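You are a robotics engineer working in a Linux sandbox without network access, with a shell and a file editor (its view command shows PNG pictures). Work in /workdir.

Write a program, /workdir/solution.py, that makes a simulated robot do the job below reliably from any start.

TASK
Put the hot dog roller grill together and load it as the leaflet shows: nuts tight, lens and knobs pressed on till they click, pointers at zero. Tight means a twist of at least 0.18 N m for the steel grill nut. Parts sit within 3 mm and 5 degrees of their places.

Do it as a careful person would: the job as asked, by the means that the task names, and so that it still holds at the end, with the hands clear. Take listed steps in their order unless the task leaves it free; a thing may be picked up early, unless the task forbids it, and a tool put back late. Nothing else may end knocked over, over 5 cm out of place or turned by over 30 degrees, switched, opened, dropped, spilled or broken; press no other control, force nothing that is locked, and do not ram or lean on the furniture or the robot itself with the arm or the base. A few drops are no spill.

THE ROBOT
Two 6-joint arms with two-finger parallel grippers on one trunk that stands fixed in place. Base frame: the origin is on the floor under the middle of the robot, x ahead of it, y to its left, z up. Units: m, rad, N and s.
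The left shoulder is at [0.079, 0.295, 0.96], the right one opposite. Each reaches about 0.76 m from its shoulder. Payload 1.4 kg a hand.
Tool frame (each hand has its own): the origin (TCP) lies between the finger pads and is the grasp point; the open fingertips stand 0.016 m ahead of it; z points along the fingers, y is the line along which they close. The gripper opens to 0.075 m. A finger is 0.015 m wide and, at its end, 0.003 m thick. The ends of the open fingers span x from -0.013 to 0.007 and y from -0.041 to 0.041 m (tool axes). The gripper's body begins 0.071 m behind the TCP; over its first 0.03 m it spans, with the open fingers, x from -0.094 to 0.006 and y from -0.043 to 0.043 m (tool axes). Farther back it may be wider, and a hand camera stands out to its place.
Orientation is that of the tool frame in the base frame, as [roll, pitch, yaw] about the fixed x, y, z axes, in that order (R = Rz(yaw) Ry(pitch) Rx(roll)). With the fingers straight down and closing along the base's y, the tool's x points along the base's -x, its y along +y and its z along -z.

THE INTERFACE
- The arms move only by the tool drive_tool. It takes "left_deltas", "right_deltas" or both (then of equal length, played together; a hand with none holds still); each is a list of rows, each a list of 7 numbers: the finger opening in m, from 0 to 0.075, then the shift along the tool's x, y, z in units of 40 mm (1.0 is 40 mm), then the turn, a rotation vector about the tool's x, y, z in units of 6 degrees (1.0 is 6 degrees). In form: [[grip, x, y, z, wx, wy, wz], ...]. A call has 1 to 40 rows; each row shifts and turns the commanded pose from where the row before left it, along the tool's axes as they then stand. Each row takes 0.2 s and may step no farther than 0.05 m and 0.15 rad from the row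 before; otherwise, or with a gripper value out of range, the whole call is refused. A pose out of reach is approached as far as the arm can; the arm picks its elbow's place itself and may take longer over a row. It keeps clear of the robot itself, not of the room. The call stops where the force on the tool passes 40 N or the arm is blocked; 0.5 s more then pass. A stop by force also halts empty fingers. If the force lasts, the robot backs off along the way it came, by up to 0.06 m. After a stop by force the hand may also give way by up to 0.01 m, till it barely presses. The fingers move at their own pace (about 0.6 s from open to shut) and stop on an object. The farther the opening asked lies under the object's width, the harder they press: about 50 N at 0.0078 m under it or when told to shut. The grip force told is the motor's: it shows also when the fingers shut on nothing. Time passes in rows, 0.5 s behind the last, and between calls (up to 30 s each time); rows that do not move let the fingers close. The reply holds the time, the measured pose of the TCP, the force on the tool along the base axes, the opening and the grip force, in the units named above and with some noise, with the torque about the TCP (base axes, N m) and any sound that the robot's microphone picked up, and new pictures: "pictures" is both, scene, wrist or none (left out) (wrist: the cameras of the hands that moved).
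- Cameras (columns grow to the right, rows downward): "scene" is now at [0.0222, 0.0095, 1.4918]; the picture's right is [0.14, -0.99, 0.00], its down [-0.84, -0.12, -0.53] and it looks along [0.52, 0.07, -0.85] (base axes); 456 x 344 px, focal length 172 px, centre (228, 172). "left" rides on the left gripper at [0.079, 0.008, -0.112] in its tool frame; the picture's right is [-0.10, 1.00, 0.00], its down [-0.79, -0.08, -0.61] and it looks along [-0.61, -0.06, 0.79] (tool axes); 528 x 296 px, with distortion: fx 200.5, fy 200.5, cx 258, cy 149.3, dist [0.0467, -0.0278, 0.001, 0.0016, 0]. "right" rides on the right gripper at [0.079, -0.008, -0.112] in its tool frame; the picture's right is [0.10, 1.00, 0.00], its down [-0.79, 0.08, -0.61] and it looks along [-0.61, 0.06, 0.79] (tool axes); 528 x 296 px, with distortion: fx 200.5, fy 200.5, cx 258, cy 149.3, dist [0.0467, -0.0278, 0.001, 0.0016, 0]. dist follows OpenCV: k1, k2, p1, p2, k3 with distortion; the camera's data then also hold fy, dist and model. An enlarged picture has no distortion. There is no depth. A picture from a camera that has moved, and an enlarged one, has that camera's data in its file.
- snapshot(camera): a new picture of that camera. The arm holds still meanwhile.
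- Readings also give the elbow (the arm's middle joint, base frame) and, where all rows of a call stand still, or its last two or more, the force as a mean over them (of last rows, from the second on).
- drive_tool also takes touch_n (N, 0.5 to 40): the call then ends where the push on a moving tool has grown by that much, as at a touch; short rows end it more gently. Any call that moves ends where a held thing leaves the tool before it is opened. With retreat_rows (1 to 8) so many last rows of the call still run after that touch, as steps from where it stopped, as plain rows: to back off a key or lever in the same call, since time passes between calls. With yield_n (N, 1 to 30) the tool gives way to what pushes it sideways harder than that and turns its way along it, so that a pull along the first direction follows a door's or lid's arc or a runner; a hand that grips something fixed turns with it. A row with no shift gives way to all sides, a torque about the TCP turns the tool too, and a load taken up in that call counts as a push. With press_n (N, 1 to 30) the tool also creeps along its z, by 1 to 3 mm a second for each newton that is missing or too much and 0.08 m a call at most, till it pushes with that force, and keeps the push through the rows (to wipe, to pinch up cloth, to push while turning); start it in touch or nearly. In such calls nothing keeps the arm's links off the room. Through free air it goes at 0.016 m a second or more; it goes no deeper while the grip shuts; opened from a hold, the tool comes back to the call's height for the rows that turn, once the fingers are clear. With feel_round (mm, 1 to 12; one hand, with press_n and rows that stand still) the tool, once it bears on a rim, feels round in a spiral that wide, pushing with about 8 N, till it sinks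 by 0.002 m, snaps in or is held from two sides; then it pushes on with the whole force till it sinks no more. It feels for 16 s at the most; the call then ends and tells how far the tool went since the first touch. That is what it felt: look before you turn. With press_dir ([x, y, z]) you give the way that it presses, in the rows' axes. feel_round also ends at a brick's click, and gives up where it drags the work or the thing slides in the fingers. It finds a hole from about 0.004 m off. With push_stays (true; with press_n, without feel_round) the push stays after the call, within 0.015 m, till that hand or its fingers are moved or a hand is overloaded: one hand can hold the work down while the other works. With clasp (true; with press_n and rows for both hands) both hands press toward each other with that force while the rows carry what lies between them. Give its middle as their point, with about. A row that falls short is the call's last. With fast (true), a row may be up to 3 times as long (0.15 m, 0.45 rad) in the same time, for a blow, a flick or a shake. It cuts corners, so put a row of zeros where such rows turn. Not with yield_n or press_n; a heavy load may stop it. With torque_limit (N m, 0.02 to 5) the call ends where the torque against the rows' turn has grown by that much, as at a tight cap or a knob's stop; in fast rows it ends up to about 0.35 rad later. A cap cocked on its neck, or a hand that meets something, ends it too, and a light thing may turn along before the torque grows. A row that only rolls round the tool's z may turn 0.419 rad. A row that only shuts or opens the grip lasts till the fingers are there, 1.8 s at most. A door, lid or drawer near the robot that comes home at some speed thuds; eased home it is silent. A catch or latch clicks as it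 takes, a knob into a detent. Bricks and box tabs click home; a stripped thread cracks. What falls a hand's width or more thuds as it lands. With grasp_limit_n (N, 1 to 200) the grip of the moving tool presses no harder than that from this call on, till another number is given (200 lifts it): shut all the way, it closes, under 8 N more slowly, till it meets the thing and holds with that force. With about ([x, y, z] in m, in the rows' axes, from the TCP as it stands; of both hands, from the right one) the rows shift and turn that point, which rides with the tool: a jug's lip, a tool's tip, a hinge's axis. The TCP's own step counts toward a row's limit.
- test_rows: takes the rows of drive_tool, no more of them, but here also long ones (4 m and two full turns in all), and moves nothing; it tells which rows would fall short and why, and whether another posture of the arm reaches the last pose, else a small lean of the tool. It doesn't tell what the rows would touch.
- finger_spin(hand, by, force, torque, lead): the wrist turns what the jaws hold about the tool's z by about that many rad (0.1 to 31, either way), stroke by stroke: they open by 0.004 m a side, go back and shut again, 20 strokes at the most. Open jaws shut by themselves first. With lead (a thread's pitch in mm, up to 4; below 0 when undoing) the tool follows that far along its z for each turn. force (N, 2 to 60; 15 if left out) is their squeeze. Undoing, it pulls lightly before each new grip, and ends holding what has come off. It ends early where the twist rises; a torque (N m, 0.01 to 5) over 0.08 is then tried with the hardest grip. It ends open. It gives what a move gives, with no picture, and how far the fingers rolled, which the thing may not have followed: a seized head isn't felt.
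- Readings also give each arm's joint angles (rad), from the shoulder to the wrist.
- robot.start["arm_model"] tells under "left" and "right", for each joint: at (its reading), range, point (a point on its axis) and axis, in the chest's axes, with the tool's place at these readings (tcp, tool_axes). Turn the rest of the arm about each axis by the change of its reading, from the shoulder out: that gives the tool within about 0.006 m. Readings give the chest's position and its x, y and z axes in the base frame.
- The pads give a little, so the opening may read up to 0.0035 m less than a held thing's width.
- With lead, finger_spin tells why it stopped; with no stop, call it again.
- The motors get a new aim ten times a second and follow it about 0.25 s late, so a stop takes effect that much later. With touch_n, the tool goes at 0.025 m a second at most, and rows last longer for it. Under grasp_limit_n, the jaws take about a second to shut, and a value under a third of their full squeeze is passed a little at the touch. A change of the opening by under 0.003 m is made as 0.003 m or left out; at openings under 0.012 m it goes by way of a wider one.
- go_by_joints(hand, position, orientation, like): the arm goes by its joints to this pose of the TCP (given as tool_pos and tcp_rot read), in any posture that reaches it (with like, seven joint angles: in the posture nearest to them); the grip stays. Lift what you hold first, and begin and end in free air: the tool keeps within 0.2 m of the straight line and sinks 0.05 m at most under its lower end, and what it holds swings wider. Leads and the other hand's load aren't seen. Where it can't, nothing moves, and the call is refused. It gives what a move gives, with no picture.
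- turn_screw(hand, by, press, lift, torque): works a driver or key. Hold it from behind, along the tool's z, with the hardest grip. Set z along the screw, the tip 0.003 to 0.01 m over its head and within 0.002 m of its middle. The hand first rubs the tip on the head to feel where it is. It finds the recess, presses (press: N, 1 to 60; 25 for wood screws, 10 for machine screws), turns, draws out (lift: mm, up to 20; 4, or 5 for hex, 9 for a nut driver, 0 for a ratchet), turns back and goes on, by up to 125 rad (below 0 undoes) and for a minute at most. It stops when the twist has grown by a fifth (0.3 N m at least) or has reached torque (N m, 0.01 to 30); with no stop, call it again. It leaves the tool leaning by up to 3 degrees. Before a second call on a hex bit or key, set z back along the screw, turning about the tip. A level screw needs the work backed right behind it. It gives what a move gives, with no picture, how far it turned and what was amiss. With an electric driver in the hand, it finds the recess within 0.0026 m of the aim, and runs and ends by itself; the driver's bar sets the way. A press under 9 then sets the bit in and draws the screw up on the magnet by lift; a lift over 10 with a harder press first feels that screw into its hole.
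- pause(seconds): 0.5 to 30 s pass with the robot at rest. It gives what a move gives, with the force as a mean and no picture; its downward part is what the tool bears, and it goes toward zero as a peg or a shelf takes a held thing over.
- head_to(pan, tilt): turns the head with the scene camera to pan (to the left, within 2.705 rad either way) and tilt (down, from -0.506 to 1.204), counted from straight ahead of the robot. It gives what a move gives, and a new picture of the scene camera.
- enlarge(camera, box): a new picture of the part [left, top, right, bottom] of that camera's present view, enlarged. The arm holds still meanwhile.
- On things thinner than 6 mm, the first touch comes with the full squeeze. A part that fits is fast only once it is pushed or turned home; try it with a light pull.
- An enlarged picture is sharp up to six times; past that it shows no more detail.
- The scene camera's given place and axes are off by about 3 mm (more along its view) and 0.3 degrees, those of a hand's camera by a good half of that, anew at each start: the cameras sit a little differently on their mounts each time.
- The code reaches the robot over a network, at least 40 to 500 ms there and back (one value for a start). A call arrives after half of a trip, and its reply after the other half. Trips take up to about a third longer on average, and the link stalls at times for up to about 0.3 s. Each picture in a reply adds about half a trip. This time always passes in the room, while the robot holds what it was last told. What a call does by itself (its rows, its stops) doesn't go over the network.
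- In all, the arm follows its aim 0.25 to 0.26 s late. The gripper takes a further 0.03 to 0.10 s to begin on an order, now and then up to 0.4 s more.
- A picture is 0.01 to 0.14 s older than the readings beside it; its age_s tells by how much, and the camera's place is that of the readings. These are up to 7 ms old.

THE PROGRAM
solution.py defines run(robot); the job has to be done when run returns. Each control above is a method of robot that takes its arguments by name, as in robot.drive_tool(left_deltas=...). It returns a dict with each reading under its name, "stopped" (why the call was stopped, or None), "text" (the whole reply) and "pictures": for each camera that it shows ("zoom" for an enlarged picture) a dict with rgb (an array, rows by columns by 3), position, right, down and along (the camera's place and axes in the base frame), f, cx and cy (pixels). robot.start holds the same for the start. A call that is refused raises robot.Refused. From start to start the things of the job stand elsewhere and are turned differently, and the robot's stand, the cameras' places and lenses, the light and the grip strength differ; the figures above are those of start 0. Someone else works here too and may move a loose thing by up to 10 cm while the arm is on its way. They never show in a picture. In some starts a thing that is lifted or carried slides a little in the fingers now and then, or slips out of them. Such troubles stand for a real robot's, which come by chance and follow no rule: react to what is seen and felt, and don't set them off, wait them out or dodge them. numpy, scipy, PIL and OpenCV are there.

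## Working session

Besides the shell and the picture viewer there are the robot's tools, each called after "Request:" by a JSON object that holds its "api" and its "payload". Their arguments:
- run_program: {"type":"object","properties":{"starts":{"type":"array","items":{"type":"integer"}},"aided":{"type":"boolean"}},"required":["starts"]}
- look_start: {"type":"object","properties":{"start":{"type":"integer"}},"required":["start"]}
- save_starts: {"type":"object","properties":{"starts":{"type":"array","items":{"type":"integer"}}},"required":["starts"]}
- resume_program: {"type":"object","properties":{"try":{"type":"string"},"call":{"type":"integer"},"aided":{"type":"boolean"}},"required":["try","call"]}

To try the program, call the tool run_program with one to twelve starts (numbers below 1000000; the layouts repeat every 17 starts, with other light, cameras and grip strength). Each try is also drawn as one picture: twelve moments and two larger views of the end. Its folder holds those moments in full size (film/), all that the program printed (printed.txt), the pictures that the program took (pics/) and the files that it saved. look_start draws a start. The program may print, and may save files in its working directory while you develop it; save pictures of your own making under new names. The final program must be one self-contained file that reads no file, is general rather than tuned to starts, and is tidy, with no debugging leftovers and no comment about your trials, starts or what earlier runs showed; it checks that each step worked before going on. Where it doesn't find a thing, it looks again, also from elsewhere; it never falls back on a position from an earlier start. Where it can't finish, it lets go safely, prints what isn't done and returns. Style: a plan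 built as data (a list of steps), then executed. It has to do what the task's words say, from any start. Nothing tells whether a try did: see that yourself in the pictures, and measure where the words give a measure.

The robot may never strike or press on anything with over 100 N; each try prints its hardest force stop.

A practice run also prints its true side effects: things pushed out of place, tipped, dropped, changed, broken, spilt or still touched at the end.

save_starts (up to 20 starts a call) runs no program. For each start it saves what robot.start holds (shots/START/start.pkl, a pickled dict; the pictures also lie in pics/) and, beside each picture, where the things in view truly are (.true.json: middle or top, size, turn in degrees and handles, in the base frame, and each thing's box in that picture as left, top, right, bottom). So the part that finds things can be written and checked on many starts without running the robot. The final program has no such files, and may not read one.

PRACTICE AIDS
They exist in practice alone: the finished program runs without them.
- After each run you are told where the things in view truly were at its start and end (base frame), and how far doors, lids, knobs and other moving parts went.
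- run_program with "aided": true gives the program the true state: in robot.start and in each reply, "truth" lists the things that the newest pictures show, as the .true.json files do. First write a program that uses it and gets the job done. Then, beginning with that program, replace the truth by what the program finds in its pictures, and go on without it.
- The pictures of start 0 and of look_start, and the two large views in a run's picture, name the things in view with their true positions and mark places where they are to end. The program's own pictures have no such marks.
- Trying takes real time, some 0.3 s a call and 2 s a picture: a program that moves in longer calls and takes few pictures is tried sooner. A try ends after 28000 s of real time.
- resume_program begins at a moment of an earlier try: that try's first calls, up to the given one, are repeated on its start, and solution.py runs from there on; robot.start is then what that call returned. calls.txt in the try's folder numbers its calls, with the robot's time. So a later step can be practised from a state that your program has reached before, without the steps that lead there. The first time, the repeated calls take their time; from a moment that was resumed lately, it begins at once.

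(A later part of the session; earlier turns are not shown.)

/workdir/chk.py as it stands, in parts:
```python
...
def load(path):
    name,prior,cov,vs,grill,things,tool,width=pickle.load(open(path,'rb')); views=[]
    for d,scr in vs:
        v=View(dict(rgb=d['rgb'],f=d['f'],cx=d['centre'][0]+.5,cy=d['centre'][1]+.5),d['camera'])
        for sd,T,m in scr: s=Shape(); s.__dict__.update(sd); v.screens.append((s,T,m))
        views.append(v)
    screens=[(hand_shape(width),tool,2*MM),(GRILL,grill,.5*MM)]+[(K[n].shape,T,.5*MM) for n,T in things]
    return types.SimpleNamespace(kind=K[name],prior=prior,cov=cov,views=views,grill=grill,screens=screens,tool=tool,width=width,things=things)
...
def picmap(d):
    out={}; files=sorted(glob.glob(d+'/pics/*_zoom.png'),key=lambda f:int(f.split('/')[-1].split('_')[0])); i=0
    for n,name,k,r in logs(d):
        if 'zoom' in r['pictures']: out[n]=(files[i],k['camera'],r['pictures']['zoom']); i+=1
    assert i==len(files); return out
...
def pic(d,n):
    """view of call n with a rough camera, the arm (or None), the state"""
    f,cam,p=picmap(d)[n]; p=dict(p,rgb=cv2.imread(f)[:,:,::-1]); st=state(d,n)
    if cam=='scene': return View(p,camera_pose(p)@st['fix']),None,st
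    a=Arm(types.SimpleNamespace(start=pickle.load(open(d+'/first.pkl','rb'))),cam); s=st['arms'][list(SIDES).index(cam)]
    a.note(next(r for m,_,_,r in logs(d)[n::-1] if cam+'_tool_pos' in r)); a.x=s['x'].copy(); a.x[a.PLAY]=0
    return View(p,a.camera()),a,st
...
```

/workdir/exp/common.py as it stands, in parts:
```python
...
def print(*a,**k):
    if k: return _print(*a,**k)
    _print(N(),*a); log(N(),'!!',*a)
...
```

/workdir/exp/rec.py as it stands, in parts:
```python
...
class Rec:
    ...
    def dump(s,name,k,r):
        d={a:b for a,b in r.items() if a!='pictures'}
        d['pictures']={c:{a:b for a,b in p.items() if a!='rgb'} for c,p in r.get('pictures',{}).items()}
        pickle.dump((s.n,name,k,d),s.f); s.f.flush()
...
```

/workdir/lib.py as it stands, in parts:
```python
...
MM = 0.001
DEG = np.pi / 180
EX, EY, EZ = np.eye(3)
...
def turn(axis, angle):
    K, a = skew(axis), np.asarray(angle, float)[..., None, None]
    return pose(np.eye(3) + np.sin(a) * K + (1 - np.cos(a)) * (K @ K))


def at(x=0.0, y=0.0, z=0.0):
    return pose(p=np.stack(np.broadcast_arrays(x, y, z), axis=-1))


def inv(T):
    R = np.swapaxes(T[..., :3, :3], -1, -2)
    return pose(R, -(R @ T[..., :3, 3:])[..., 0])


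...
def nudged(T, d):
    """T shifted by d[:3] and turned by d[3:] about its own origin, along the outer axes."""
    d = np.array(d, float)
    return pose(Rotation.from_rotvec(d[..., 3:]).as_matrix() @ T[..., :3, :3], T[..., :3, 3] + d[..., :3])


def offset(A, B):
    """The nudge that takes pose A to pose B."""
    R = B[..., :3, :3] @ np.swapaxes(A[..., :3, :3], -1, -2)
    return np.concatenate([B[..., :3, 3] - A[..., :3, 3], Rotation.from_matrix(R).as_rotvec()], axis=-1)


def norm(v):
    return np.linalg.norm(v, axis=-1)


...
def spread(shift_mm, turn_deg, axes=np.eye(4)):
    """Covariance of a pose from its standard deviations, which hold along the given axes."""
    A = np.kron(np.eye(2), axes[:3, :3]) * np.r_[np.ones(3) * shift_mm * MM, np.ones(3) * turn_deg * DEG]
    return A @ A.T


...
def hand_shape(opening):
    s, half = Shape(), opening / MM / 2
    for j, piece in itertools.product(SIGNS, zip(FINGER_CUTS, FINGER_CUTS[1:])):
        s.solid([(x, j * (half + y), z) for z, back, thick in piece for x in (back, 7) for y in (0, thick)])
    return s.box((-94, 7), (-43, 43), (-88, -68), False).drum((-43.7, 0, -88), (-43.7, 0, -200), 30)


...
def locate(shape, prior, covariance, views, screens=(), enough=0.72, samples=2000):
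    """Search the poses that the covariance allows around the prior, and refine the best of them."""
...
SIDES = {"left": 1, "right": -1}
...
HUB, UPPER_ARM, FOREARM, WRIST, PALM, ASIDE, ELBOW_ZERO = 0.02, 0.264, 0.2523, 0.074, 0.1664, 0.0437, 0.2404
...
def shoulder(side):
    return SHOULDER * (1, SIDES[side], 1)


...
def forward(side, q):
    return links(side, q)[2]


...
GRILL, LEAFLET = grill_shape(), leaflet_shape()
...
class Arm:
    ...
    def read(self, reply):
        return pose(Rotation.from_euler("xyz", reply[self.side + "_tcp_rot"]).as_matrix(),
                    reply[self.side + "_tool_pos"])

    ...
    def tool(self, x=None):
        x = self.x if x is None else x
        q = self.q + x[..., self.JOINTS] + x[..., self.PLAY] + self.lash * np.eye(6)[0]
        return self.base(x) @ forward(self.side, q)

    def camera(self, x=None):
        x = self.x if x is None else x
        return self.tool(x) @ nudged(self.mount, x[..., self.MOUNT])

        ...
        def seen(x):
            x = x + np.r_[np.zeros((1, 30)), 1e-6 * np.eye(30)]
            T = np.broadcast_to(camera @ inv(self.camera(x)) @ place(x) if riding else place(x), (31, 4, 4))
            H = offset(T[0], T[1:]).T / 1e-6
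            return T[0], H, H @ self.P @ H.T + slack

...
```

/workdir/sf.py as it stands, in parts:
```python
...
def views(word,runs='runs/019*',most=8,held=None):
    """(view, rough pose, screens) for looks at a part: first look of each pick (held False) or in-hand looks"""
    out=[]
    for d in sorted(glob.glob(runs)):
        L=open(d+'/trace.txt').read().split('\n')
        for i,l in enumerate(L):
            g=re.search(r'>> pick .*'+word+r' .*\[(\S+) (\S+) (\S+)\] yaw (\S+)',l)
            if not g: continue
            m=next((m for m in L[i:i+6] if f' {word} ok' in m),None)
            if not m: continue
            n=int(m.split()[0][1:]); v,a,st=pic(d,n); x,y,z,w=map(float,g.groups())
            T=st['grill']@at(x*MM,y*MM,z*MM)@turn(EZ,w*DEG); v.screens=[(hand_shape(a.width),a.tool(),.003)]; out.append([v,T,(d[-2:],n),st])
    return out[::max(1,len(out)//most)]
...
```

```bash
cd /workdir && cat > obs.py <<'E'
"""measured camera poses from the grill pictures of a run"""
from chk import *
import re
d=sys.argv[1]; out=[]
tr=open(d+'/trace.txt').read()
ns=[(int(n),h) for n,h,s,c in re.findall(r'#(\d+) SEE (\w) grill ok share (\S+) n (\d+)',tr) if float(s)>0.6 and int(c)>250]
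pm=picmap(d); seen={}
for n,h in ns:
    m=max(k for k in pm if k<=n and pm[k][1][0]==h)
    v,a,st=pic(d,m)
    if any(norm(a.q-q)<4*DEG for q in seen.setdefault(h,[])): continue
    seen[h].append(a.q)
    last=pickle.load(open(glob.glob(d+'/state_*_end.pkl')[0],'rb'))['arms'][list(SIDES).index(a.side)]
    a.x=last['x'].copy(); a.x[a.PLAY]=0; v.camera=a.camera()
    scr=[(hand_shape(a.width),a.tool(),2*MM)]+[(K[t[0]].shape,t[1],.5*MM) for t in st['things'] if t[3]]
    f=locate(GRILL,st['grill'],spread(4,.8),[v],scr,enough=.5)
    if f.share>0.45: out.append((a.side,m,a.q,a.reading,a.mount,v.camera.copy(),f.T,f.covariance,st['grill'],f.share))
pickle.dump(out,open(f'/tmp/obs_{d[5:]}.pkl','wb')); print(d,len(ns),len(out))
E
export OMP_NUM_THREADS=1; (python3 obs.py runs/019_start19; python3 obs.py runs/019_start17) & (python3 obs.py runs/019_start23; python3 obs.py runs/019_start24); wait
```

```text
runs/019_start19 31 19
runs/019_start23 41 26
runs/019_start24 29 23
runs/019_start17 35 26
```

```bash
cd /workdir && cat > armfit4.py <<'E'
from chk import *
from scipy.optimize import least_squares
def fk(side,q,e):
    """e: translations in front of each joint (6x3) and after the last"""
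    s=SIDES[side]
    T=at(*shoulder(side))@turn(EZ,-s*q[0])@at(*e[0])@at(x=HUB)@turn(EY,q[1])@at(z=UPPER_ARM)@at(*e[1])
    T=T@turn(EY,q[2]-ELBOW_ZERO)@at(z=FOREARM)@at(*e[2])@turn(EY,q[3]+ELBOW_ZERO)@at(z=WRIST)@at(*e[3])@turn(EX,s*(np.pi/2-q[4]))@at(*e[4])@turn(EZ,-s*q[5])@at(ASIDE,0,PALM)
    return T
def fit(O,side,model):
    def tool(p,q):
        e=np.zeros((5,3)); k=1
        if 'L' in model: e=p[18:33].reshape(5,3)
        if 'W' in model: e[3]=p[18:21]
        T=fk(side,q+p[:6],e)
        if 'K' in model:
            T0=forward(side,q); T=T.copy(); T[:3,3]=T0[:3,3]+(1+p[33])*(T[:3,3]-T0[:3,3])
        return nudged(at(*shoulder(side)),p[6:12])@at(*-shoulder(side))@T
    sd=np.r_[np.array([.8,1.2,1.5,3,3,3])*DEG,[.015]*3,[.6*DEG]*3,[.0022]*3,[.25*DEG]*3,[.015]*15,1.]
    def errs(p): return np.array([offset(cam@inv(tool(p,q)@nudged(mount,p[12:18]))@G,FT) for _,m,q,rd,mount,cam,FT,C,G,sh in O])
    def res(p): return np.r_[(errs(p)/np.repeat((.0012,.2*DEG),3)).ravel(),p/sd]
    r=least_squares(res,np.zeros(34),x_scale=sd,loss='soft_l1'); p=r.x
    extra=(p[18:33]*1e3).round(0) if 'L' in model else (p[18:21]*1e3).round(1) if 'W' in model else ''
    print('  ',model.ljust(2),f'cost {r.cost:5.0f} rms',np.sqrt((errs(p)**2).mean(0))*U,'q',(p[:6]/DEG).round(1),'base',(p[6:12]*U).round(1),extra,f'k {1+p[33]:.2f}'*('K' in model))
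for s in (19,17,23,24):
    A=pickle.load(open(f'/tmp/obs_start{s}.pkl','rb'))
    for side in SIDES:
        O=[o for o in A if o[0]==side]
        if len(O)<5: continue
        print(s,side,len(O))
        for m in ('A','K','W'): fit(O,side,m)
E
OMP_NUM_THREADS=1 python3 armfit4.py
```

```text
Traceback (most recent call last):
  File "/workdir/armfit4.py", line 25, in <module>
    A=pickle.load(open(f'/tmp/obs_start{s}.pkl','rb'))
                  ~~~~^^^^^^^^^^^^^^^^^^^^^^^^^^^^^^^
FileNotFoundError: [Errno 2] No such file or directory: '/tmp/obs_start19.pkl'
```

```bash
cd /workdir && ls /tmp/obs*; sed -i "s#/tmp/obs_start{s}#/tmp/obs_019_start{s}#" armfit4.py; OMP_NUM_THREADS=1 python3 armfit4.py
```

```text
/tmp/obs_019_start17.pkl
/tmp/obs_019_start19.pkl
/tmp/obs_019_start23.pkl
/tmp/obs_019_start24.pkl
19 left 16
   A  cost    21 rms [0.53 0.94 0.25 0.15 0.21 0.12] q [-0.4  0.2  0.2 -4.8 -1.4  0.1] base [-17.5   0.3   1.6  -0.3  -0.2   0.2]  
   K  cost    20 rms [0.46 0.86 0.3  0.14 0.21 0.12] q [-0.6  0.6 -0.2 -4.9 -1.5  0.1] base [-15.8  -0.1   2.2  -0.3  -0.    0.1]  k 0.83
   W  cost    20 rms [0.45 0.89 0.3  0.15 0.21 0.12] q [-0.4  0.5 -0.3 -4.8 -1.4  0.1] base [-16.    1.4   1.4  -0.3  -0.1   0.2] [ 3.3 -1.3 -2.4] 
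17 left 21
   A  cost    23 rms [0.71 1.03 0.64 0.12 0.16 0.1 ] q [ 0.5  0.9  0.2  1.1  1.8 -0.7] base [ 1.8 -0.5  4.6  0.  -0.2 -0.3]  
   K  cost    21 rms [0.62 0.98 0.5  0.12 0.16 0.1 ] q [ 0.2  0.7  0.1  1.3  1.7 -0.7] base [ 3.3 -3.4  6.4  0.1 -0.2 -0.5]  k 1.38
   W  cost    20 rms [0.59 0.97 0.52 0.12 0.16 0.1 ] q [ 0.5  0.9  0.2  1.   1.8 -0.7] base [ 3.8 -3.2  4.5  0.1 -0.1 -0.3] [ 2.6  0.9 -3.6] 
17 right 5
   A  cost     6 rms [0.88 0.58 0.72 0.09 0.1  0.16] q [-0.1  0.6  0.3  3.   0.2 -1.3] base [ 5.9  0.8  1.8 -0.4 -0.2 -0.1]  
   K  cost     6 rms [0.99 0.47 0.58 0.09 0.1  0.16] q [-0.1  0.7  0.1  3.   0.2 -1.3] base [ 6.6  1.8  4.1 -0.4 -0.2 -0.1]  k 1.15
   W  cost     5 rms [0.77 0.55 0.61 0.09 0.1  0.15] q [-0.2  0.9 -0.1  3.   0.2 -1.3] base [ 7.2  1.8  1.2 -0.4 -0.2 -0.1] [ 2.1 -0.1 -3.2] 
23 left 22
   A  cost    29 rms [0.61 0.79 0.72 0.21 0.18 0.12] q [-0.2  0.7 -0.3 -2.4 -0.7 -0.3] base [-18.2   1.9   2.7   0.1  -0.2   0.1]  
   K  cost    29 rms [0.58 0.79 0.74 0.21 0.18 0.12] q [-0.1  0.8 -0.3 -2.6 -0.7 -0.3] base [-17.4   1.3   3.4   0.1  -0.1   0.2]  k 0.87
   W  cost    29 rms [0.57 0.78 0.74 0.21 0.18 0.12] q [-0.1  0.8 -0.4 -2.4 -0.7 -0.2] base [-17.7   0.5   2.4   0.1  -0.1   0.1] [ 0.9  1.4 -1.9] 
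24 left 18
   A  cost    25 rms [0.57 0.55 0.64 0.12 0.41 0.13] q [ 0.2  0.4  0.4 -0.2  1.2  0.2] base [-0.4  1.   2.4  0.4 -0.2 -0.1]  
   K  cost    25 rms [0.57 0.55 0.64 0.12 0.41 0.13] q [ 0.2  0.4  0.4 -0.2  1.2  0.2] base [-0.5  1.   2.3  0.4 -0.2 -0.1]  k 0.97
   W  cost    24 rms [0.52 0.53 0.66 0.12 0.41 0.13] q [ 0.2  0.4  0.3 -0.1  1.2  0.2] base [-2.2 -1.3  0.8  0.4 -0.2 -0.1] [-0.9  3.  -1.4] 
24 right 5
   A  cost     7 rms [0.38 0.26 0.66 0.09 0.3  0.08] q [ 0.2  0.6 -0.2  1.6  1.3  2.8] base [ 3.5  0.9  2.2 -0.5 -0.1  0.1]  
   K  cost     7 rms [0.38 0.25 0.65 0.09 0.29 0.08] q [ 0.2  0.6 -0.2  1.6  1.3  2.8] base [ 3.5  1.1  2.4 -0.5 -0.1  0.1]  k 1.02
   W  cost     7 rms [0.32 0.32 0.66 0.09 0.3  0.08] q [ 0.2  0.6 -0.3  1.6  1.3  2.8] base [ 3.1  0.5  1.  -0.5 -0.1  0.1] [-0.9  0.1 -0.9] 
```

```bash
cd /workdir && for s in 17 19 23 24; do grep -E "== STEP" runs/019_start$s/trace.txt | awk '{t=$(NF-2); if(p!="") printf "%s:%d ", p, t-l; p=substr($4,1,3) substr($5,1,3); l=t} END{print ""}'; done; awk '/STEP right axle/,/STEP left nut/' runs/019_start24/trace.txt | cut -c1-175 | head -70
```

```text
dripan:137 rol1:75 rol2:47 rol3:44 rol4:44 rol5:43 lefaxl:64 rigaxl:71 lefnut:274 rignut:309 lent:67 lefkno:204 rigkno:65 splgua:44 wie1:41 
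dripan:234 rol1:94 rol2:50 rol3:72 rol4:49 rol5:137 lefaxl:55 rigaxl:54 lefnut:264 rignut:290 lent:62 lefkno:53 rigkno:77 
dripan:96 rol1:76 rol2:49 rol3:46 rol4:45 rol5:44 lefaxl:84 rigaxl:314 lefnut:292 rignut:304 lent:62 lefkno:462 
dripan:122 rol1:70 rol2:39 rol3:43 rol4:42 rol5:38 lefaxl:46 rigaxl:149 lefnut:268 rignut:297 lent:64 lefkno:66 rigkno:108 splgua:42 wie1:43 wie2:41 wie3:143 
#241 == STEP right axle cover t 408 cpu 48
#241 >> pull axle cover left cost 3.3 tilt 55 push 0 [173.3 377.2 0.5] yaw 106.5 way [-92 -56 -0] to [97.8 320.4 0.4] yaw 131.5
#242  swing l q [-3 72 54 -1 94 -56] miss [2.4 0.9 -1.0 0.3 -0.3 -0.0] t 417
#243 SEE l cover ok share 0.75 n 205 off [2.4 1.9 1.0 0.5 -0.2 -0.1] sd [0.61 0.28 0.35 0.17 0.25 0.31] tool [-0.4 -0.7 -1.0 -0.2 0.1 -0.0] 0.0s
#244   mv l way [14 18 -17] miss [1.1 -0.4 -1.7 0.2 0.3 -0.3] lead [0 0 0] F [-4.0 -1.4 0.8] M [0.03 0.02 -0.01] w 0.0
#245   mv l way [8 9 -13] miss [1.3 0.5 -1.9 0.3 0.2 -0.2] lead [0 0 0] F [-2.9 -1.0 0.5] M [-0.02 -0.02 -0.01] w 0.0
#246   mv l way [-29 -18 -2] miss [-2.9 -4.4 -4.8 -0.2 1.3 -0.4] lead [0 0 0] F [2.8 1.2 0.1] M [-0.03 0.01 -0.02] w 0.0 push [0.0 0.0 0.0]
#247   mv l way [-34 -24 -5] miss [-3.3 -1.4 -4.2 -0.3 1.8 -0.5] lead [-1 -2 -2] F [0.9 0.2 0.9] M [-0.01 0.02 -0.03] w 0.0 push [0.0 0.0 0.0]
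#248   mv l way [-34 -20 -4] miss [-2.8 0.1 -4.5 -0.4 2.3 -0.5] lead [-3 -3 -4] F [2.1 1.0 0.8] M [0.02 0.04 -0.02] w 0.0 push [0.0 0.0 0.0]
#249   mv l way [-3 0 -4] miss [-1.8 0.4 -3.8 -0.4 2.5 -0.4] lead [-5 -3 -7] F [1.1 -0.2 1.3] M [-0.01 -0.01 0.00] w 0.0
#251   mv l way [3 2 30] miss [3.2 1.8 5.8 0.2 -0.4 -0.1] lead [0 0 0] F [0.1 0.3 0.0] M [-0.01 -0.02 -0.02] w 0.0
#251 >> find_again axle cover [97.8 320.4 0.4] yaw 131.5
#252  swing l q [-58 -17 115 80 90 -0] miss [1.0 -0.5 1.0 -0.2 0.0 0.2] t 438
#253 << sight axle cover [95.3 324.1 0.4] yaw 119.1
#253 << pull [97.8 320.4 0.4] yaw 131.5
#253 >> pick axle cover left cost 9.9 hold [-60 0 20] tilt 45 lean 0 [95.3 324.1 0.4] yaw 119.1
#254  swing l q [-17 61 58 33 52 -50] miss [3.8 0.0 -1.2 -0.0 -0.2 -0.4] t 444
#255 SEE l cover ok share 0.76 n 249 off [1.0 -0.1 0.5 0.0 -0.1 -0.1] sd [0.25 0.27 0.16 0.10 0.17 0.07] tool [-0.3 -0.0 -0.5 -0.0 0.1 0.0] 0.1s
#256   mv l way [5 -1 -26] miss [0.9 -1.5 -4.0 -0.0 0.3 -0.4] lead [0 0 0] F [-3.7 -1.3 1.5] M [0.04 0.02 0.01] w 72.2
#257   mv l way [1 -1 -24] miss [0.6 -1.1 -1.3 0.0 0.2 -0.4] lead [1 -1 -3] F [0.6 -0.4 0.2] M [-0.01 0.01 0.03] w 72.2
#258   mv l way [1 -1 -1] miss [0.4 0.4 1.8 0.0 -0.0 -0.0] lead [1 -2 -4] F [-1.9 -1.0 0.1] M [-0.01 -0.03 -0.01] w 72.2
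#259   mv l way [0 0 2] miss [0.4 0.4 1.6 -0.0 0.0 -0.1] lead [1 -1 -2] F [-0.9 -0.2 0.1] M [-0.01 0.03 0.00] w 72.2
#260   mv l way [0 0 2] miss [0.8 0.5 1.4 0.0 -0.3 0.1] lead [2 -1 -1] F [-1.7 -0.8 0.3] M [0.00 0.01 -0.01] w 72.2
#261  jaws l 0.0 -> 38.9 f 57 moved [0.9 -0.7 1.8 -0.3 0.0 -0.3] F [-1.5 -0.9 -0.1]
#262   mv l way [0 0 35] miss [4.0 1.5 7.2 0.3 -0.8 -0.0] lead [0 0 0] F [-0.5 0.2 -0.7] M [0.03 0.01 0.00] w 38.9
#263 SEE l cover ok share 0.83 n 216 off [4.4 -3.1 -2.0 0.6 -0.1 1.0] sd [0.19 0.20 0.06 0.08 0.08 0.08] tool [0.1 0.0 -0.1 0.0 0.0 0.0] 0.4s
#264  swing l q [45 62 36 46 117 35] miss [4.3 -1.6 4.2 -0.4 -1.5 0.4] t 464
#265 SEE l cover ok share 0.63 n 94 off [0.4 0.0 1.1 -0.0 -0.8 0.0] sd [0.71 0.11 0.21 0.11 0.13 0.08] tool [0.0 -0.0 0.0 -0.0 -0.0 0.0] 0.3s
#265 SEE l grill ok share 0.69 n 230 off [-0.1 0.6 1.1 0.1 -0.0 -0.0] sd [0.51 0.21 0.35 0.14 0.12 0.09] tool [0.2 -0.3 -0.9 -0.1 0.0 0.0] 0.4s
#266   mv l way [-0 -0 -15] miss [0.5 0.3 -2.7 0.3 0.0 -0.1] lead [0 0 0] F [-2.4 1.4 -1.7] M [-0.01 0.05 0.02] w 38.9
#267   mv l way [1 0 -9] miss [0.4 0.3 -0.6 0.0 -0.1 -0.0] lead [0 0 -2] F [-2.4 3.0 -2.0] M [-0.02 0.03 0.00] w 38.9
#268 SEE l cover ok share 0.60 n 113 off [-0.4 0.0 -0.2 0.0 -0.2 -0.0] sd [0.59 0.11 0.16 0.11 0.10 0.08] tool [-0.0 0.0 0.0 -0.0 0.0 0.0] 0.3s
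#268 SEE l grill ok share 0.73 n 206 off [-0.0 -0.9 -0.1 -0.1 0.0 -0.0] sd [0.40 0.20 0.31 0.14 0.11 0.10] tool [0.1 0.6 -0.0 0.1 -0.0 0.0] 0.1s
#269   mv l way [1 -0 -2] miss [0.6 -0.2 -0.2 -0.1 0.1 0.1] lead [0 0 -2] F [-2.5 2.9 -2.1] M [-0.04 0.06 -0.01] w 38.9
#270   mv l way [1 -0 -10] miss [-0.6 0.8 -1.8 0.1 0.2 -0.0] lead [0 0 -2] F [0.1 -0.7 -1.0] M [-0.03 0.05 0.00] w 38.9 push [0.0 0.0 0.0]
#271   mv l way [-1 1 -7] miss [-0.5 0.5 -1.2 0.0 0.2 -0.0] lead [0 0 -2] F [-0.2 0.8 -1.4] M [0.04 0.07 0.00] w 38.9 push [-0.0 -0.0 -0.0]
#272   mv l way [-0 1 -7] miss [-1.8 0.7 -4.2 0.1 0.6 -0.3] lead [0 0 -2] F [0.7 -1.2 0.0] M [0.03 0.03 0.00] w 38.9 push [-0.0 -0.0 -0.0]
#273   mv l way [-2 1 -7] miss [-2.4 0.8 -6.1 0.2 0.8 -0.3] lead [0 0 -2] F [0.7 0.1 1.2] M [0.01 -0.05 0.00] w 38.9 push [-0.0 -0.0 -1.2]
#274   mv l way [-2 1 -7] miss [-2.8 0.6 -6.6 0.0 0.8 -0.5] lead [0 0 -2] F [-0.7 -0.3 1.9] M [-0.03 -0.13 0.01] w 38.9 push [-0.0 -0.0 -2.4]
#275   mv l way [-3 1 -7] miss [-2.4 0.5 -5.9 -0.0 1.0 -0.4] lead [0 0 -2] F [-2.9 2.6 3.3] M [-0.02 -0.15 -0.02] w 38.9 push [-0.0 -0.0 -3.6]
#276   mv l way [-2 0 -7] miss [-2.4 0.5 -6.6 -0.0 1.0 -0.6] lead [0 0 -2] F [-1.0 0.3 5.1] M [0.06 -0.21 0.01] w 38.9 push [-0.0 -0.0 -4.8]
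#276 << lower False [29.3 -111.9 95.7] yaw 0.6
#277   mv l way [-2 1 38] miss [1.0 0.4 2.5 -0.0 -0.4 -0.0] lead [0 0 -2] F [-2.2 3.1 -2.5] M [-0.02 0.05 -0.04] w 38.9
#278 SEE l cover ok share 0.59 n 101 off [0.2 0.0 0.5 0.0 -0.4 -0.0] sd [0.69 0.11 0.19 0.11 0.12 0.08] tool [0.0 0.0 0.0 -0.0 -0.0 0.0] 0.3s
#278 SEE l grill ok share 0.68 n 209 off [-1.1 -2.1 -1.3 -0.1 0.1 -0.2] sd [0.45 0.21 0.36 0.15 0.11 0.10] tool [1.1 1.6 0.9 0.1 -0.1 0.2] 0.3s
#279   mv l way [-0 -1 -9] miss [-0.1 -0.0 -0.3 -0.1 -0.2 -0.0] lead [0 0 -2] F [0.5 0.4 -0.1] M [0.00 0.03 0.02] w 38.9
#280   mv l way [-0 -0 -6] miss [-0.8 0.3 2.1 -0.0 -0.2 -0.0] lead [0 0 -2] F [1.2 -1.5 0.2] M [-0.02 0.06 0.00] w 38.9
#281 SEE l cover ok share 0.68 n 112 off [-0.4 0.0 -0.8 0.0 1.1 -0.0] sd [0.56 0.11 0.17 0.10 0.11 0.08] tool [-0.0 0.0 0.0 -0.0 -0.0 0.0] 0.3s
#281 SEE l grill ok share 0.66 n 217 off [0.6 0.3 1.9 -0.0 -0.2 0.0] sd [0.37 0.19 0.31 0.12 0.11 0.10] tool [-0.3 -0.2 -1.8 0.0 0.1 -0.0] 0.3s
#282   mv l way [-0 1 2] miss [-1.0 -0.7 5.7 0.2 -0.3 -0.2] lead [0 0 -2] F [4.4 -3.1 -1.3] M [-0.03 0.08 -0.03] w 38.9
#283   mv l way [-1 -1 6] miss [-0.9 -0.7 1.0 -0.0 -0.2 -0.3] lead [-0 -0 2] F [0.2 0.8 -1.0] M [-0.01 0.03 0.01] w 38.9
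#284   mv l way [-1 -1 1] miss [0.9 0.3 1.0 -0.3 -0.1 0.2] lead [-1 -1 2] F [1.7 -2.4 0.6] M [0.04 0.05 -0.01] w 38.9
#285   mv l way [1 0 1] miss [1.0 0.1 2.0 -0.3 -0.2 0.2] lead [-0 -1 3] F [-2.8 3.1 -2.0] M [-0.05 0.02 0.00] w 38.9
#286   mv l way [1 0 2] miss [-0.0 1.0 -1.3 0.2 0.3 0.1] lead [0 -0 4] F [1.9 -2.1 -0.4] M [-0.02 0.10 -0.04] w 38.9
#287   mv l way [-0 1 -1] miss [0.4 0.6 -3.8 0.2 0.3 0.1] lead [0 0 4] F [2.5 -3.4 0.1] M [0.03 0.06 0.01] w 38.9
#288   mv l way [0 1 -14] miss [-1.0 1.2 -6.5 0.3 0.6 -0.1] lead [1 1 1] F [-0.4 0.7 0.4] M [0.01 0.02 0.01] w 38.9 push [0.0 0.0 0.0]
#289   mv l way [-1 1 -7] miss [-1.9 1.5 -6.2 0.4 0.9 -0.2] lead [1 1 1] F [0.3 -1.0 2.3] M [-0.01 -0.06 0.00] w 38.9 push [-0.0 -0.0 -1.2]
#290   mv l way [-2 2 -7] miss [-2.5 1.6 -6.1 0.4 1.0 -0.3] lead [1 1 1] F [0.9 -1.2 2.8] M [0.03 -0.11 -0.01] w 38.9 push [-0.0 -0.0 -2.4]
#291   mv l way [-3 2 -7] miss [-2.4 1.7 -6.7 0.4 1.0 -0.2] lead [1 1 1] F [0.7 0.3 3.0] M [0.01 -0.17 0.02] w 38.9 push [-0.0 -0.0 -3.6]
#292   mv l way [-2 2 -7] miss [-2.5 1.6 -5.8 0.4 1.1 -0.2] lead [1 1 1] F [-2.8 2.1 4.7] M [0.00 -0.25 0.04] w 38.9 push [-0.0 -0.0 -4.8]
#292 << lower False [29.4 -113.5 108.6] yaw 0.2
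#293   mv l way [-3 2 26] miss [0.8 1.3 -1.8 0.0 -0.1 0.0] lead [1 1 1] F [2.1 -1.2 -0.9] M [-0.01 0.11 -0.04] w 38.9
#294 SEE l cover ok share 0.67 n 97 off [0.5 0.0 0.4 0.0 -0.5 0.0] sd [0.67 0.11 0.20 0.10 0.14 0.08] tool [0.0 0.0 0.0 -0.0 -0.0 0.0] 0.3s
#294 SEE l grill ok share 0.68 n 254 off [0.0 0.1 0.6 0.0 -0.0 -0.0] sd [0.45 0.17 0.32 0.12 0.11 0.09] tool [0.1 -0.0 -0.5 -0.0 0.0 0.0] 0.4s
#295   mv l way [0 1 -12] miss [1.5 -1.2 6.1 -0.7 -0.3 -0.1] lead [1 1 1] F [-1.4 2.3 -1.0] M [-0.01 0.04 0.01] w 38.9
#296   mv l way [1 -1 0] miss [-0.7 1.4 -2.9 0.4 0.4 0.2] lead [2 -0 6] F [1.4 -2.1 -1.8] M [0.03 0.02 0.02] w 38.9
#297   mv l way [-1 1 -3] miss [0.0 0.4 -4.8 0.1 0.1 -0.1] lead [1 1 4] F [-2.3 3.0 -1.1] M [-0.02 0.07 -0.04] w 38.9
#298   mv l way [0 0 -5] miss [-0.5 1.0 -3.8 0.3 0.3 -0.1] lead [1 1 0] F [1.0 -1.7 -0.3] M [0.02 0.07 -0.03] w 38.9
#299 SEE l cover ok share 0.73 n 106 off [-0.6 0.0 -0.6 0.0 0.7 -0.0] sd [0.56 0.10 0.16 0.10 0.11 0.08] tool [-0.0 0.0 0.0 0.0 0.0 -0.0] 0.3s
#299 SEE l grill ok share 0.72 n 222 off [1.0 0.3 1.4 0.0 -0.2 0.1] sd [0.39 0.17 0.29 0.12 0.10 0.10] tool [-0.7 -0.2 -1.2 0.0 0.2 -0.0] 0.3s
```

```bash
cd /workdir && awk '/STEP right axle/,/STEP left nut/' runs/019_start23/trace.txt | grep -E ">>|<<|!!|STOP|HEARD|swing" | cut -c1-175; echo; awk '/STEP drip/,/STEP roller 1/' runs/019_start24/trace.txt | grep -E ">>|<<|!!|STOP|HEARD" | cut -c1-175; echo;  awk '/STEP splash/,/STEP wiener 1/' runs/019_start19/trace.txt | grep -E ">>|<<|!!|STOP|HEARD" | cut -c1-175 | head -30
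```

```text
#233 >> pull axle cover left cost 46.8 tilt 60 push 4 [217.1 300.5 0.6] yaw 82.7 way [-48 15 0] to [195.3 306.7 0.6] yaw 53.8
#234  swing l q [-3 74 53 -4 86 57] miss [2.4 -1.8 0.0 -0.1 -0.6 -0.2] t 460
#245 >> find_again axle cover [195.3 306.7 0.6] yaw 53.8
#246  swing l q [-58 -17 115 79 89 -1] miss [-0.7 -4.0 2.4 -0.2 0.8 -0.0] t 485
#247 << sight axle cover [200.6 304.9 0.5] yaw 68.9
#247 << pull [195.3 306.7 0.6] yaw 53.8
#247 >> pull axle cover left cost 13.8 tilt 45 push 4 [200.6 304.9 0.5] yaw 68.9 way [-95 30 0] to [139.1 303.5 0.6] yaw 18.8
#248  swing l q [-3 67 60 11 87 86] miss [2.7 -4.8 -1.4 -0.2 -0.4 -0.1] t 498
#260 >> find_again axle cover [139.1 303.5 0.6] yaw 18.8
#261  swing l q [-58 -17 115 79 90 -1] miss [-1.0 -4.3 2.3 -0.2 0.5 -0.0] t 526
#262 << sight axle cover [200.2 304.8 0.5] yaw 68.5
#262 << pull [139.1 303.5 0.6] yaw 18.8
#262 >> pull axle cover left cost 13.8 tilt 45 push 4 [200.2 304.8 0.5] yaw 68.5 way [-95 30 0] to [138.5 303.3 0.6] yaw 18.6
#263  swing l q [-3 67 60 10 87 86] miss [2.1 -6.6 -0.4 -0.2 -0.1 -0.1] t 538
#274 >> find_again axle cover [138.5 303.3 0.6] yaw 18.6
#275  swing l q [-59 -17 115 79 90 -1] miss [0.7 -5.3 2.0 -0.1 0.4 0.1] t 564
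#276 << sight axle cover [198.8 304.6 0.5] yaw 68.1
#276 << pull [138.5 303.3 0.6] yaw 18.6
#276 >> pull axle cover left cost 13.7 tilt 45 push 4 [198.8 304.6 0.5] yaw 68.1 way [-95 30 0] to [136.8 303.0 0.6] yaw 18.3
#277  swing l q [-3 66 62 9 87 86] miss [2.7 -5.1 -4.1 -0.2 0.3 0.2] t 575
#288 >> find_again axle cover [136.8 303.0 0.6] yaw 18.3
#289  swing l q [-58 -16 114 80 89 -1] miss [-1.2 -5.8 1.1 0.1 0.5 -0.2] t 602
#290 << sight axle cover [198.0 304.4 0.5] yaw 67.9
#290 << pull [136.8 303.0 0.6] yaw 18.3
#290 >> pull axle cover left cost 13.6 tilt 45 push 4 [198.0 304.4 0.5] yaw 67.9 way [-95 30 0] to [135.8 302.8 0.6] yaw 18.2
#291  swing l q [-3 66 61 10 87 86] miss [1.6 -6.6 -0.2 -0.0 -0.1 0.1] t 614
#302 >> find_again axle cover [135.8 302.8 0.6] yaw 18.2
#303  swing l q [-58 -15 113 80 89 -1] miss [-2.0 -8.8 0.5 0.2 0.4 0.2] t 640
#304 << sight axle cover [197.3 304.3 0.5] yaw 67.4
#304 << pull [135.8 302.8 0.6] yaw 18.2
#304 >> pull axle cover left cost 13.6 tilt 45 push 4 [197.3 304.3 0.5] yaw 67.4 way [-95 30 0] to [134.8 302.5 0.6] yaw 17.9
#305  swing l q [-3 66 62 9 87 86] miss [1.1 -5.8 -3.1 -0.1 0.2 0.2] t 652
#316 >> find_again axle cover [134.8 302.5 0.6] yaw 17.9
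#317  swing l q [-58 -15 113 79 89 -1] miss [-3.8 -11.1 0.1 0.1 0.5 0.1] t 678
#318 << sight axle cover [196.8 304.2 0.5] yaw 67.3
#318 << pull [134.8 302.5 0.6] yaw 17.9
#318 >> pull axle cover left cost 6.8 tilt 55 push 0 [196.8 304.2 0.5] yaw 67.3 way [-62 48 -0] to [179.6 332.5 0.5] yaw 30.1
#319  swing l q [-2 70 64 -7 86 87] miss [-0.2 -6.7 -1.6 0.2 -0.3 0.2] t 690
#330 >> find_again axle cover [179.6 332.5 0.5] yaw 30.1
#331  swing l q [-58 -15 113 80 89 -1] miss [-4.4 -8.7 0.4 0.3 0.3 0.2] t 714
#332 << sight axle cover [166.7 341.1 0.5] yaw 38.2
#332 << pull [179.6 332.5 0.5] yaw 30.1
#332 >> pick axle cover left cost 10.7 hold [-76 0 20] tilt 45 lean 0 [166.7 341.1 0.5] yaw 38.2
#333  swing l q [2 62 58 19 105 16] miss [0.9 -5.6 -3.5 0.4 -0.3 0.3] t 720
#342  swing l q [46 58 45 43 120 37] miss [7.3 -7.2 0.4 0.1 -1.0 0.7] t 740
#355 << lower True [26.6 -112.0 85.0] yaw 0.1
#360 << check axle cover share 0.79 n 124 off [0.6 0.2 -0.6 0.1 0.1 0.1] sd [0.54 0.13 0.19 0.33 0.10 0.11]

#22 >> pick drip pan right cost 4.9 hold [6 -64 23] tilt 40 lean 0 [107.9 -302.8 0.1] yaw 14.9
#52 << lower False [24.4 -0.0 47.4] yaw -90.1
#71 << lower True [26.6 0.1 43.3] yaw -89.9
#76 << check drip pan share 0.73 n 305 off [-0.3 1.4 0.4 -0.6 0.3 0.1] sd [0.10 0.17 0.12 0.11 0.11 0.10]

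#723 >> relay splash guard right->left cost 10.7 to [-329.8 -153.9 180.0] yaw 64.9
#723 >> pick splash guard right cost 4.1 hold [-43 0 79] tilt 45 lean 4 [-112.1 -409.8 4.1] yaw -2.8
#736 >> pick splash guard left cost 4.1 hold [-33 0 79] tilt 45 lean 0 [-326.0 -156.8 181.2] yaw 64.0
#766 << lower False [-61.0 -0.7 48.0] yaw -90.1
#774 << lower False [-60.8 -1.4 73.9] yaw -90.1
#788 << lower True [-61.0 -0.5 47.6] yaw -90.1
#793 << check splash guard share 0.80 n 270 off [0.4 0.8 2.7 0.4 -0.3 0.2] sd [0.42 0.36 0.23 0.20 0.19 0.06]
#793 !! splash guard: the splash guard sits 2.8 mm and 0.5 degrees off
#793 >> recover {'keep_hold': True}
#794 >> pick splash guard left cost 3.3 hold [-1 0 80] tilt 15 lean 1 [-58.7 0.3 47.7] yaw -89.8
#812 << lower False [-58.0 -3.7 71.2] yaw -90.1
#824 << lower False [-57.9 -2.0 72.3] yaw -90.0
#836 << lower False [-58.2 -1.7 72.3] yaw -90.1
#837 !! splash guard: the splash guard doesn't go into its place
#837 >> recover {'keep_hold': False}
#839 >> lay_aside 
#853 << lower False [-58.2 -1.8 76.1] yaw -89.7
#867 << lower False [-57.4 -8.9 64.0] yaw -90.7
#876 << lower False [-58.7 -1.0 77.9] yaw -89.4
#877 !! splash guard: the splash guard doesn't go into its place
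#877 >> recover {'keep_hold': True}
#893 << lower False [-59.3 -4.8 72.5] yaw -90.2
#901 << lower False [-58.4 -1.4 71.2] yaw -89.8
#909 << lower False [-58.6 -0.4 70.0] yaw -89.8
#910 !! splash guard: the splash guard doesn't go into its place
#910 >> recover {'keep_hold': False}
#912 >> lay_aside 
#924 << lower False [-57.9 -1.0 70.8] yaw -89.9
#931 << lower False [-58.6 -0.9 72.5] yaw -90.1
#938 << lower False [-60.1 -1.1 74.0] yaw -89.7
```

```bash
cd /workdir && awk '/STEP left nut/,/STEP right nut/' runs/019_start24/trace.txt | cut -c1-165 | awk '/<< check/{f=1} f' | head -100
```

```text
#357 << check nut share 0.59 n 137 off [-0.0 0.1 -0.4 0.2 -0.2 0.0] sd [0.33 0.15 0.23 0.44 0.34 3.00]
#358  swing l q [24 64 28 69 119 57] miss [0.2 0.7 -2.3 0.3 0.1 -0.0] t 597
#359 SEE l grill ok share 0.67 n 48 off [-0.8 1.0 -0.8 0.1 0.2 0.0] sd [0.62 0.45 0.72 0.18 0.11 0.13] tool [0.5 -0.7 0.6 -0.1 -0.2 -0.0] 0.4s
#360   mv l way [-1 1 -33] miss [2.4 -0.5 3.3 -0.0 -0.7 -0.2] lead [0 0 0] F [-0.5 -0.2 -0.9] M [-0.02 0.03 -0.02] w 50.3
#361   mv l way [2 -0 3] miss [-0.3 0.5 -1.4 0.2 -0.0 -0.2] lead [2 -0 2] F [3.1 -1.8 0.0] M [0.04 0.00 0.01] w 50.3
#362   fo l 14 miss [1.2 -0.6 1.8 -0.5 -0.2 -0.6] F [-3.7 0.1 -0.7] M [-0.08 -0.06 0.04] w 29.2 f 22 t 606
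#362   twist 0.07 yaw 106.9
#363   fo l 15 miss [-1.0 0.7 -4.0 0.3 0.4 0.2] F [-2.8 0.7 -0.9] M [-0.04 -0.02 -0.04] w 50.3 f 0 t 610
#364   fo l 14 miss [1.2 -0.4 -1.1 -0.3 -0.0 -0.6] F [1.0 0.5 0.6] M [-0.01 0.20 0.02] w 29.2 f 22 t 617
#364   twist 0.01 yaw 106.8
#365   fo l 15 miss [-0.1 0.6 -2.6 0.1 0.2 -0.0] F [-3.4 2.2 0.2] M [-0.02 -0.03 -0.03] w 50.3 f 0 t 621
#366   fo l 14 miss [1.5 -0.7 3.5 -0.7 -0.4 -0.4] F [-2.5 0.4 -1.4] M [-0.14 0.03 0.04] w 28.7 f 22 t 628
#366   twist 0.06 yaw 106.8
#367   fo l 15 miss [-0.8 0.2 -0.8 0.2 0.2 0.2] F [-2.6 1.4 -0.2] M [-0.02 0.00 0.00] w 49.6 f 0 t 632
#368   fo l 14 miss [0.9 0.7 2.5 -0.7 -0.2 -0.4] F [-5.5 0.1 0.7] M [-0.02 -0.18 0.06] w 29.1 f 22 t 638
#368   twist 0.10 yaw 106.7
#369   fo l 15 miss [-0.4 0.3 -0.6 -0.1 0.4 0.1] F [-2.5 1.5 -0.7] M [-0.01 -0.01 -0.02] w 50.0 f 0 t 642
#370   fo l 14 miss [1.5 -0.4 2.3 -0.5 -0.2 -0.4] F [-2.5 -0.1 -0.2] M [-0.03 -0.04 0.01] w 29.6 f 20 t 648
#370   twist 0.03 yaw 106.7
#371   fo l 15 miss [0.5 -0.0 -1.2 0.3 -0.1 0.1] F [-2.3 0.8 -0.4] M [-0.01 -0.03 -0.03] w 50.5 f 0 t 652
#372   fo l 14 miss [1.3 -0.7 3.7 -0.6 -0.4 -0.6] F [-3.2 1.0 0.0] M [0.02 -0.07 0.05] w 29.1 f 22 t 658
#372   twist 0.07 yaw 107.0
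#373   fo l 15 miss [-0.3 0.4 0.1 0.2 0.1 -0.1] F [-1.9 0.8 -1.1] M [0.00 0.00 -0.02] w 50.0 f 0 t 663
#374   fo l 14 miss [1.4 0.7 0.4 -0.6 -0.3 -0.5] F [1.1 -0.5 1.9] M [-0.03 -0.01 0.05] w 28.7 f 22 t 669
#374   twist 0.04 yaw 106.8
#375   fo l 15 miss [0.3 -0.1 0.3 -0.2 0.2 -0.0] F [-1.7 0.8 0.7] M [-0.04 -0.03 -0.02] w 49.6 f 0 t 673
#376   fo l 14 miss [0.9 -0.3 3.0 -0.8 -0.3 -0.5] F [-5.3 0.7 0.3] M [0.03 -0.18 0.00] w 29.4 f 19 t 678
#376   twist 0.04 yaw 106.8
#377   fo l 15 miss [-0.6 0.7 0.7 0.4 0.1 0.1] F [-4.0 0.5 -0.8] M [0.00 0.00 0.00] w 50.3 f 0 t 683
#378   fo l 14 miss [1.3 -0.7 4.3 -1.2 -0.5 -0.8] F [-3.9 0.2 0.3] M [0.07 -0.01 0.03] w 29.4 f 23 t 688
#378   twist 0.06 yaw 107.2
#379   fo l 15 miss [-0.8 -1.0 -0.1 -0.1 -0.1 -0.2] F [1.6 -0.3 -0.8] M [0.00 0.00 0.00] w 50.3 f 0 t 693
#380   fo l 14 miss [1.3 -0.2 2.8 -0.9 -0.4 -0.5] F [-3.6 0.3 -0.1] M [-0.04 -0.08 0.04] w 28.7 f 22 t 699
#380   twist 0.07 yaw 106.8
#381   fo l 15 miss [-0.7 0.8 0.3 -0.1 0.2 -0.0] F [2.6 -1.3 -0.5] M [-0.03 0.03 0.00] w 49.6 f 0 t 704
#382   fo l 14 miss [1.0 -0.5 3.0 -0.9 -0.5 -0.6] F [-3.5 0.8 1.1] M [0.00 -0.08 0.07] w 29.1 f 22 t 709
#382   twist 0.10 yaw 107.1
#383   fo l 15 miss [-0.7 1.3 0.8 0.2 0.3 -0.1] F [-2.6 1.8 0.1] M [0.01 0.03 0.00] w 50.0 f 0 t 714
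#384   fo l 14 miss [1.7 -0.3 3.1 -0.8 -0.3 -0.8] F [-1.8 0.2 1.2] M [-0.07 -0.04 0.05] w 29.6 f 20 t 720
#384   twist 0.06 yaw 107.1
#385   fo l 15 miss [-0.8 0.8 -0.8 -0.2 0.0 -0.1] F [2.1 -1.0 0.1] M [-0.01 0.02 0.01] w 50.5 f 0 t 724
#386   fo l 14 miss [1.1 0.0 2.2 -0.5 -0.3 -0.8] F [-2.3 1.1 -0.2] M [-0.02 0.07 0.04] w 28.9 f 21 t 729
#386   twist 0.05 yaw 107.2
#387   fo l 15 miss [0.7 -0.5 1.3 0.2 -0.3 0.0] F [-3.1 2.2 -0.6] M [-0.02 -0.01 -0.04] w 50.0 f 0 t 733
#388   fo l 14 miss [1.1 -0.7 3.2 -0.6 -0.3 -0.6] F [-3.8 -0.7 -0.3] M [0.02 0.05 0.10] w 28.7 f 22 t 738
#388   twist 0.14 yaw 107.0
#389   fo l 15 miss [0.2 0.2 0.6 0.3 -0.3 0.2] F [-3.7 2.2 -0.3] M [0.02 -0.01 -0.05] w 49.6 f 0 t 742
#390   fo l 14 miss [1.4 -0.9 6.6 -1.3 -0.3 -0.5] F [-2.7 0.2 -0.8] M [-0.01 -0.08 0.01] w 29.4 f 22 t 748
#390   twist 0.03 yaw 106.7
#391   fo l 15 miss [-0.4 0.2 1.1 -0.2 0.2 -0.2] F [-3.5 2.0 -0.7] M [-0.05 0.02 -0.04] w 50.3 f 0 t 752
#392   fo l 14 miss [1.3 -0.6 4.0 -1.0 -0.4 -0.4] F [-2.6 -0.2 -0.1] M [-0.04 -0.02 0.05] w 29.2 f 21 t 758
#392   twist 0.07 yaw 106.7
#393   fo l 15 miss [-0.4 -0.9 0.9 0.1 0.1 -0.1] F [-3.4 2.1 -0.4] M [0.03 -0.01 -0.02] w 50.3 f 0 t 762
#394   fo l 14 miss [1.7 0.4 5.4 -1.1 -0.6 -0.6] F [-5.6 -1.3 0.2] M [0.04 -0.29 0.05] w 28.7 f 21 t 769
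#394   twist 0.10 yaw 107.0
#395   fo l 15 miss [-1.2 1.4 -0.8 0.3 0.4 -0.0] F [0.7 -2.0 -0.1] M [0.00 0.03 0.00] w 49.6 f 0 t 773
#396   fo l 14 miss [1.3 -0.3 2.8 -1.1 -0.6 -0.6] F [-0.9 -0.1 -0.1] M [-0.01 0.02 0.05] w 29.1 f 22 t 779
#396   twist 0.06 yaw 107.0
#397   fo l 15 miss [-0.2 1.0 0.1 -0.2 0.2 0.0] F [2.6 -0.4 0.5] M [-0.01 -0.03 -0.03] w 50.0 f 0 t 783
#398   fo l 14 miss [1.5 -0.5 2.6 -1.0 -0.6 -0.8] F [-3.3 1.0 1.0] M [-0.04 0.09 0.03] w 29.4 f 22 t 789
#398   twist 0.05 yaw 107.2
#399   fo l 15 miss [0.9 -0.2 1.3 0.2 -0.1 -0.1] F [-3.1 1.8 -0.1] M [-0.02 0.00 -0.03] w 50.3 f 0 t 793
#400 STOPPED stopped in row 10 (left hand): the torque grew by the amount asked; the commanded pose is now the measured one
#401   fo l 9 miss [-0.6 -1.8 -1.8 0.2 -0.1 -0.4] F [-2.6 2.1 -1.3] M [-0.04 -0.03 0.01] w 49.6 f 0 t 800
#401 >> wring 
#402  jaws l 0.0 -> 28.2 f 58 moved [0.0 -0.2 0.3 -0.0 -0.2 0.2] F [-0.7 1.5 1.4]
#404   mv l way [-0 0 0] miss [-0.1 -0.1 -0.2 -0.0 -0.0 -1.0] lead [0 0 0] F [0.9 -1.5 2.1] M [0.02 0.14 0.06] w 28.2
#404   twist 0.07 yaw -141.2
#405   mv l way [-0 0 -0] miss [0.1 0.1 0.0 -0.1 0.1 -1.2] lead [0 0 0] F [0.9 -0.3 0.0] M [0.06 0.13 0.04] w 28.2
#405   twist 0.05 yaw -142.2
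#406   mv l way [0 0 0] miss [-0.0 -0.1 0.0 -0.3 0.2 -1.5] lead [0 0 0] F [0.7 -1.3 1.1] M [0.03 -0.04 0.05] w 28.2
#406   twist 0.06 yaw -143.1
#407   mv l way [-0 0 0] miss [-0.2 -0.1 -0.5 -0.1 0.3 -1.5] lead [0 0 0] F [3.4 -1.4 2.2] M [0.07 0.23 0.24] w 28.2
#407   twist 0.26 yaw -144.3
#408   mv l way [-0 0 -0] miss [-0.1 -0.2 0.2 -0.3 0.3 -1.7] lead [0 0 0] F [-4.0 2.1 -1.4] M [-0.13 -0.27 0.06] w 28.2
#408   twist 0.04 yaw -145.4
#409   mv l way [-0 -0 0] miss [-0.2 -0.1 -0.1 -0.3 0.5 -1.5] lead [0 0 0] F [1.2 -1.6 0.7] M [0.14 0.07 0.08] w 28.2
#409   twist 0.09 yaw -146.7
#410   mv l way [-0 -0 -0] miss [0.2 0.1 -0.7 -0.0 0.3 -1.7] lead [0 0 0] F [3.6 -1.9 0.7] M [0.10 0.06 0.09] w 28.2
#410   twist 0.11 yaw -147.7
#411   mv l way [0 0 -1] miss [0.2 -0.2 -0.2 -0.2 0.5 -1.7] lead [0 0 0] F [1.4 -0.7 1.0] M [0.07 0.09 0.14] w 28.2
#411   twist 0.15 yaw -148.9
#412   mv l way [0 -0 -0] miss [-0.1 -0.1 -0.1 -0.2 0.4 -2.4] lead [0 0 0] F [0.4 0.4 1.7] M [-0.14 -0.15 0.16] w 28.2
#412   twist 0.16 yaw -149.4
#413   mv l way [-0 -0 -0] miss [-0.2 -0.3 -0.6 -0.1 0.3 -2.4] lead [0 0 0] F [2.4 -2.7 0.4] M [0.06 -0.02 0.31] w 28.2
#413   twist 0.33 yaw -150.6
#414   mv l way [-0 -0 -1] miss [-0.0 -0.2 -0.1 -0.2 0.5 -2.0] lead [0 0 0] F [0.6 -1.0 1.3] M [0.02 0.02 0.17] w 28.2
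#414   twist 0.18 yaw -152.1
#415   mv l way [-0 -0 -0] miss [-0.1 -0.1 -0.2 -0.1 0.4 -2.3] lead [0 0 0] F [-0.6 -0.2 0.9] M [-0.11 -0.14 0.22] w 28.2
#415   twist 0.22 yaw -153.0
#416   mv l way [-0 0 -0] miss [-0.1 -0.1 -0.5 -0.1 0.5 -2.3] lead [0 0 0] F [3.8 -2.7 1.0] M [0.18 0.26 0.37] w 28.2
#416   twist 0.40 yaw -154.2
#417   mv l way [-0 0 -0] miss [-0.1 0.1 -0.2 -0.0 0.5 -2.4] lead [0 0 0] F [-0.5 -0.8 1.2] M [-0.14 -0.12 0.21] w 28.1
#417   twist 0.21 yaw -155.3
#418   mv l way [-0 0 -0] miss [-0.4 0.0 -0.6 0.1 0.3 -2.5] lead [0 0 0] F [2.9 -2.3 1.4] M [0.04 0.02 0.42] w 28.1
#418   twist 0.44 yaw -156.4
#419   mv l way [-0 0 -1] miss [-0.2 0.0 0.1 0.2 0.5 -2.7] lead [0 0 0] F [-1.9 -0.2 1.9] M [0.06 0.01 0.39] w 28.1
#419   twist 0.39 yaw -157.3
#419 << wring True
#421  jaws l 50.0 -> 50.0 f 0 moved [-0.0 0.0 0.1 0.0 0.0 -0.0] F [-0.2 0.0 -0.2]
```

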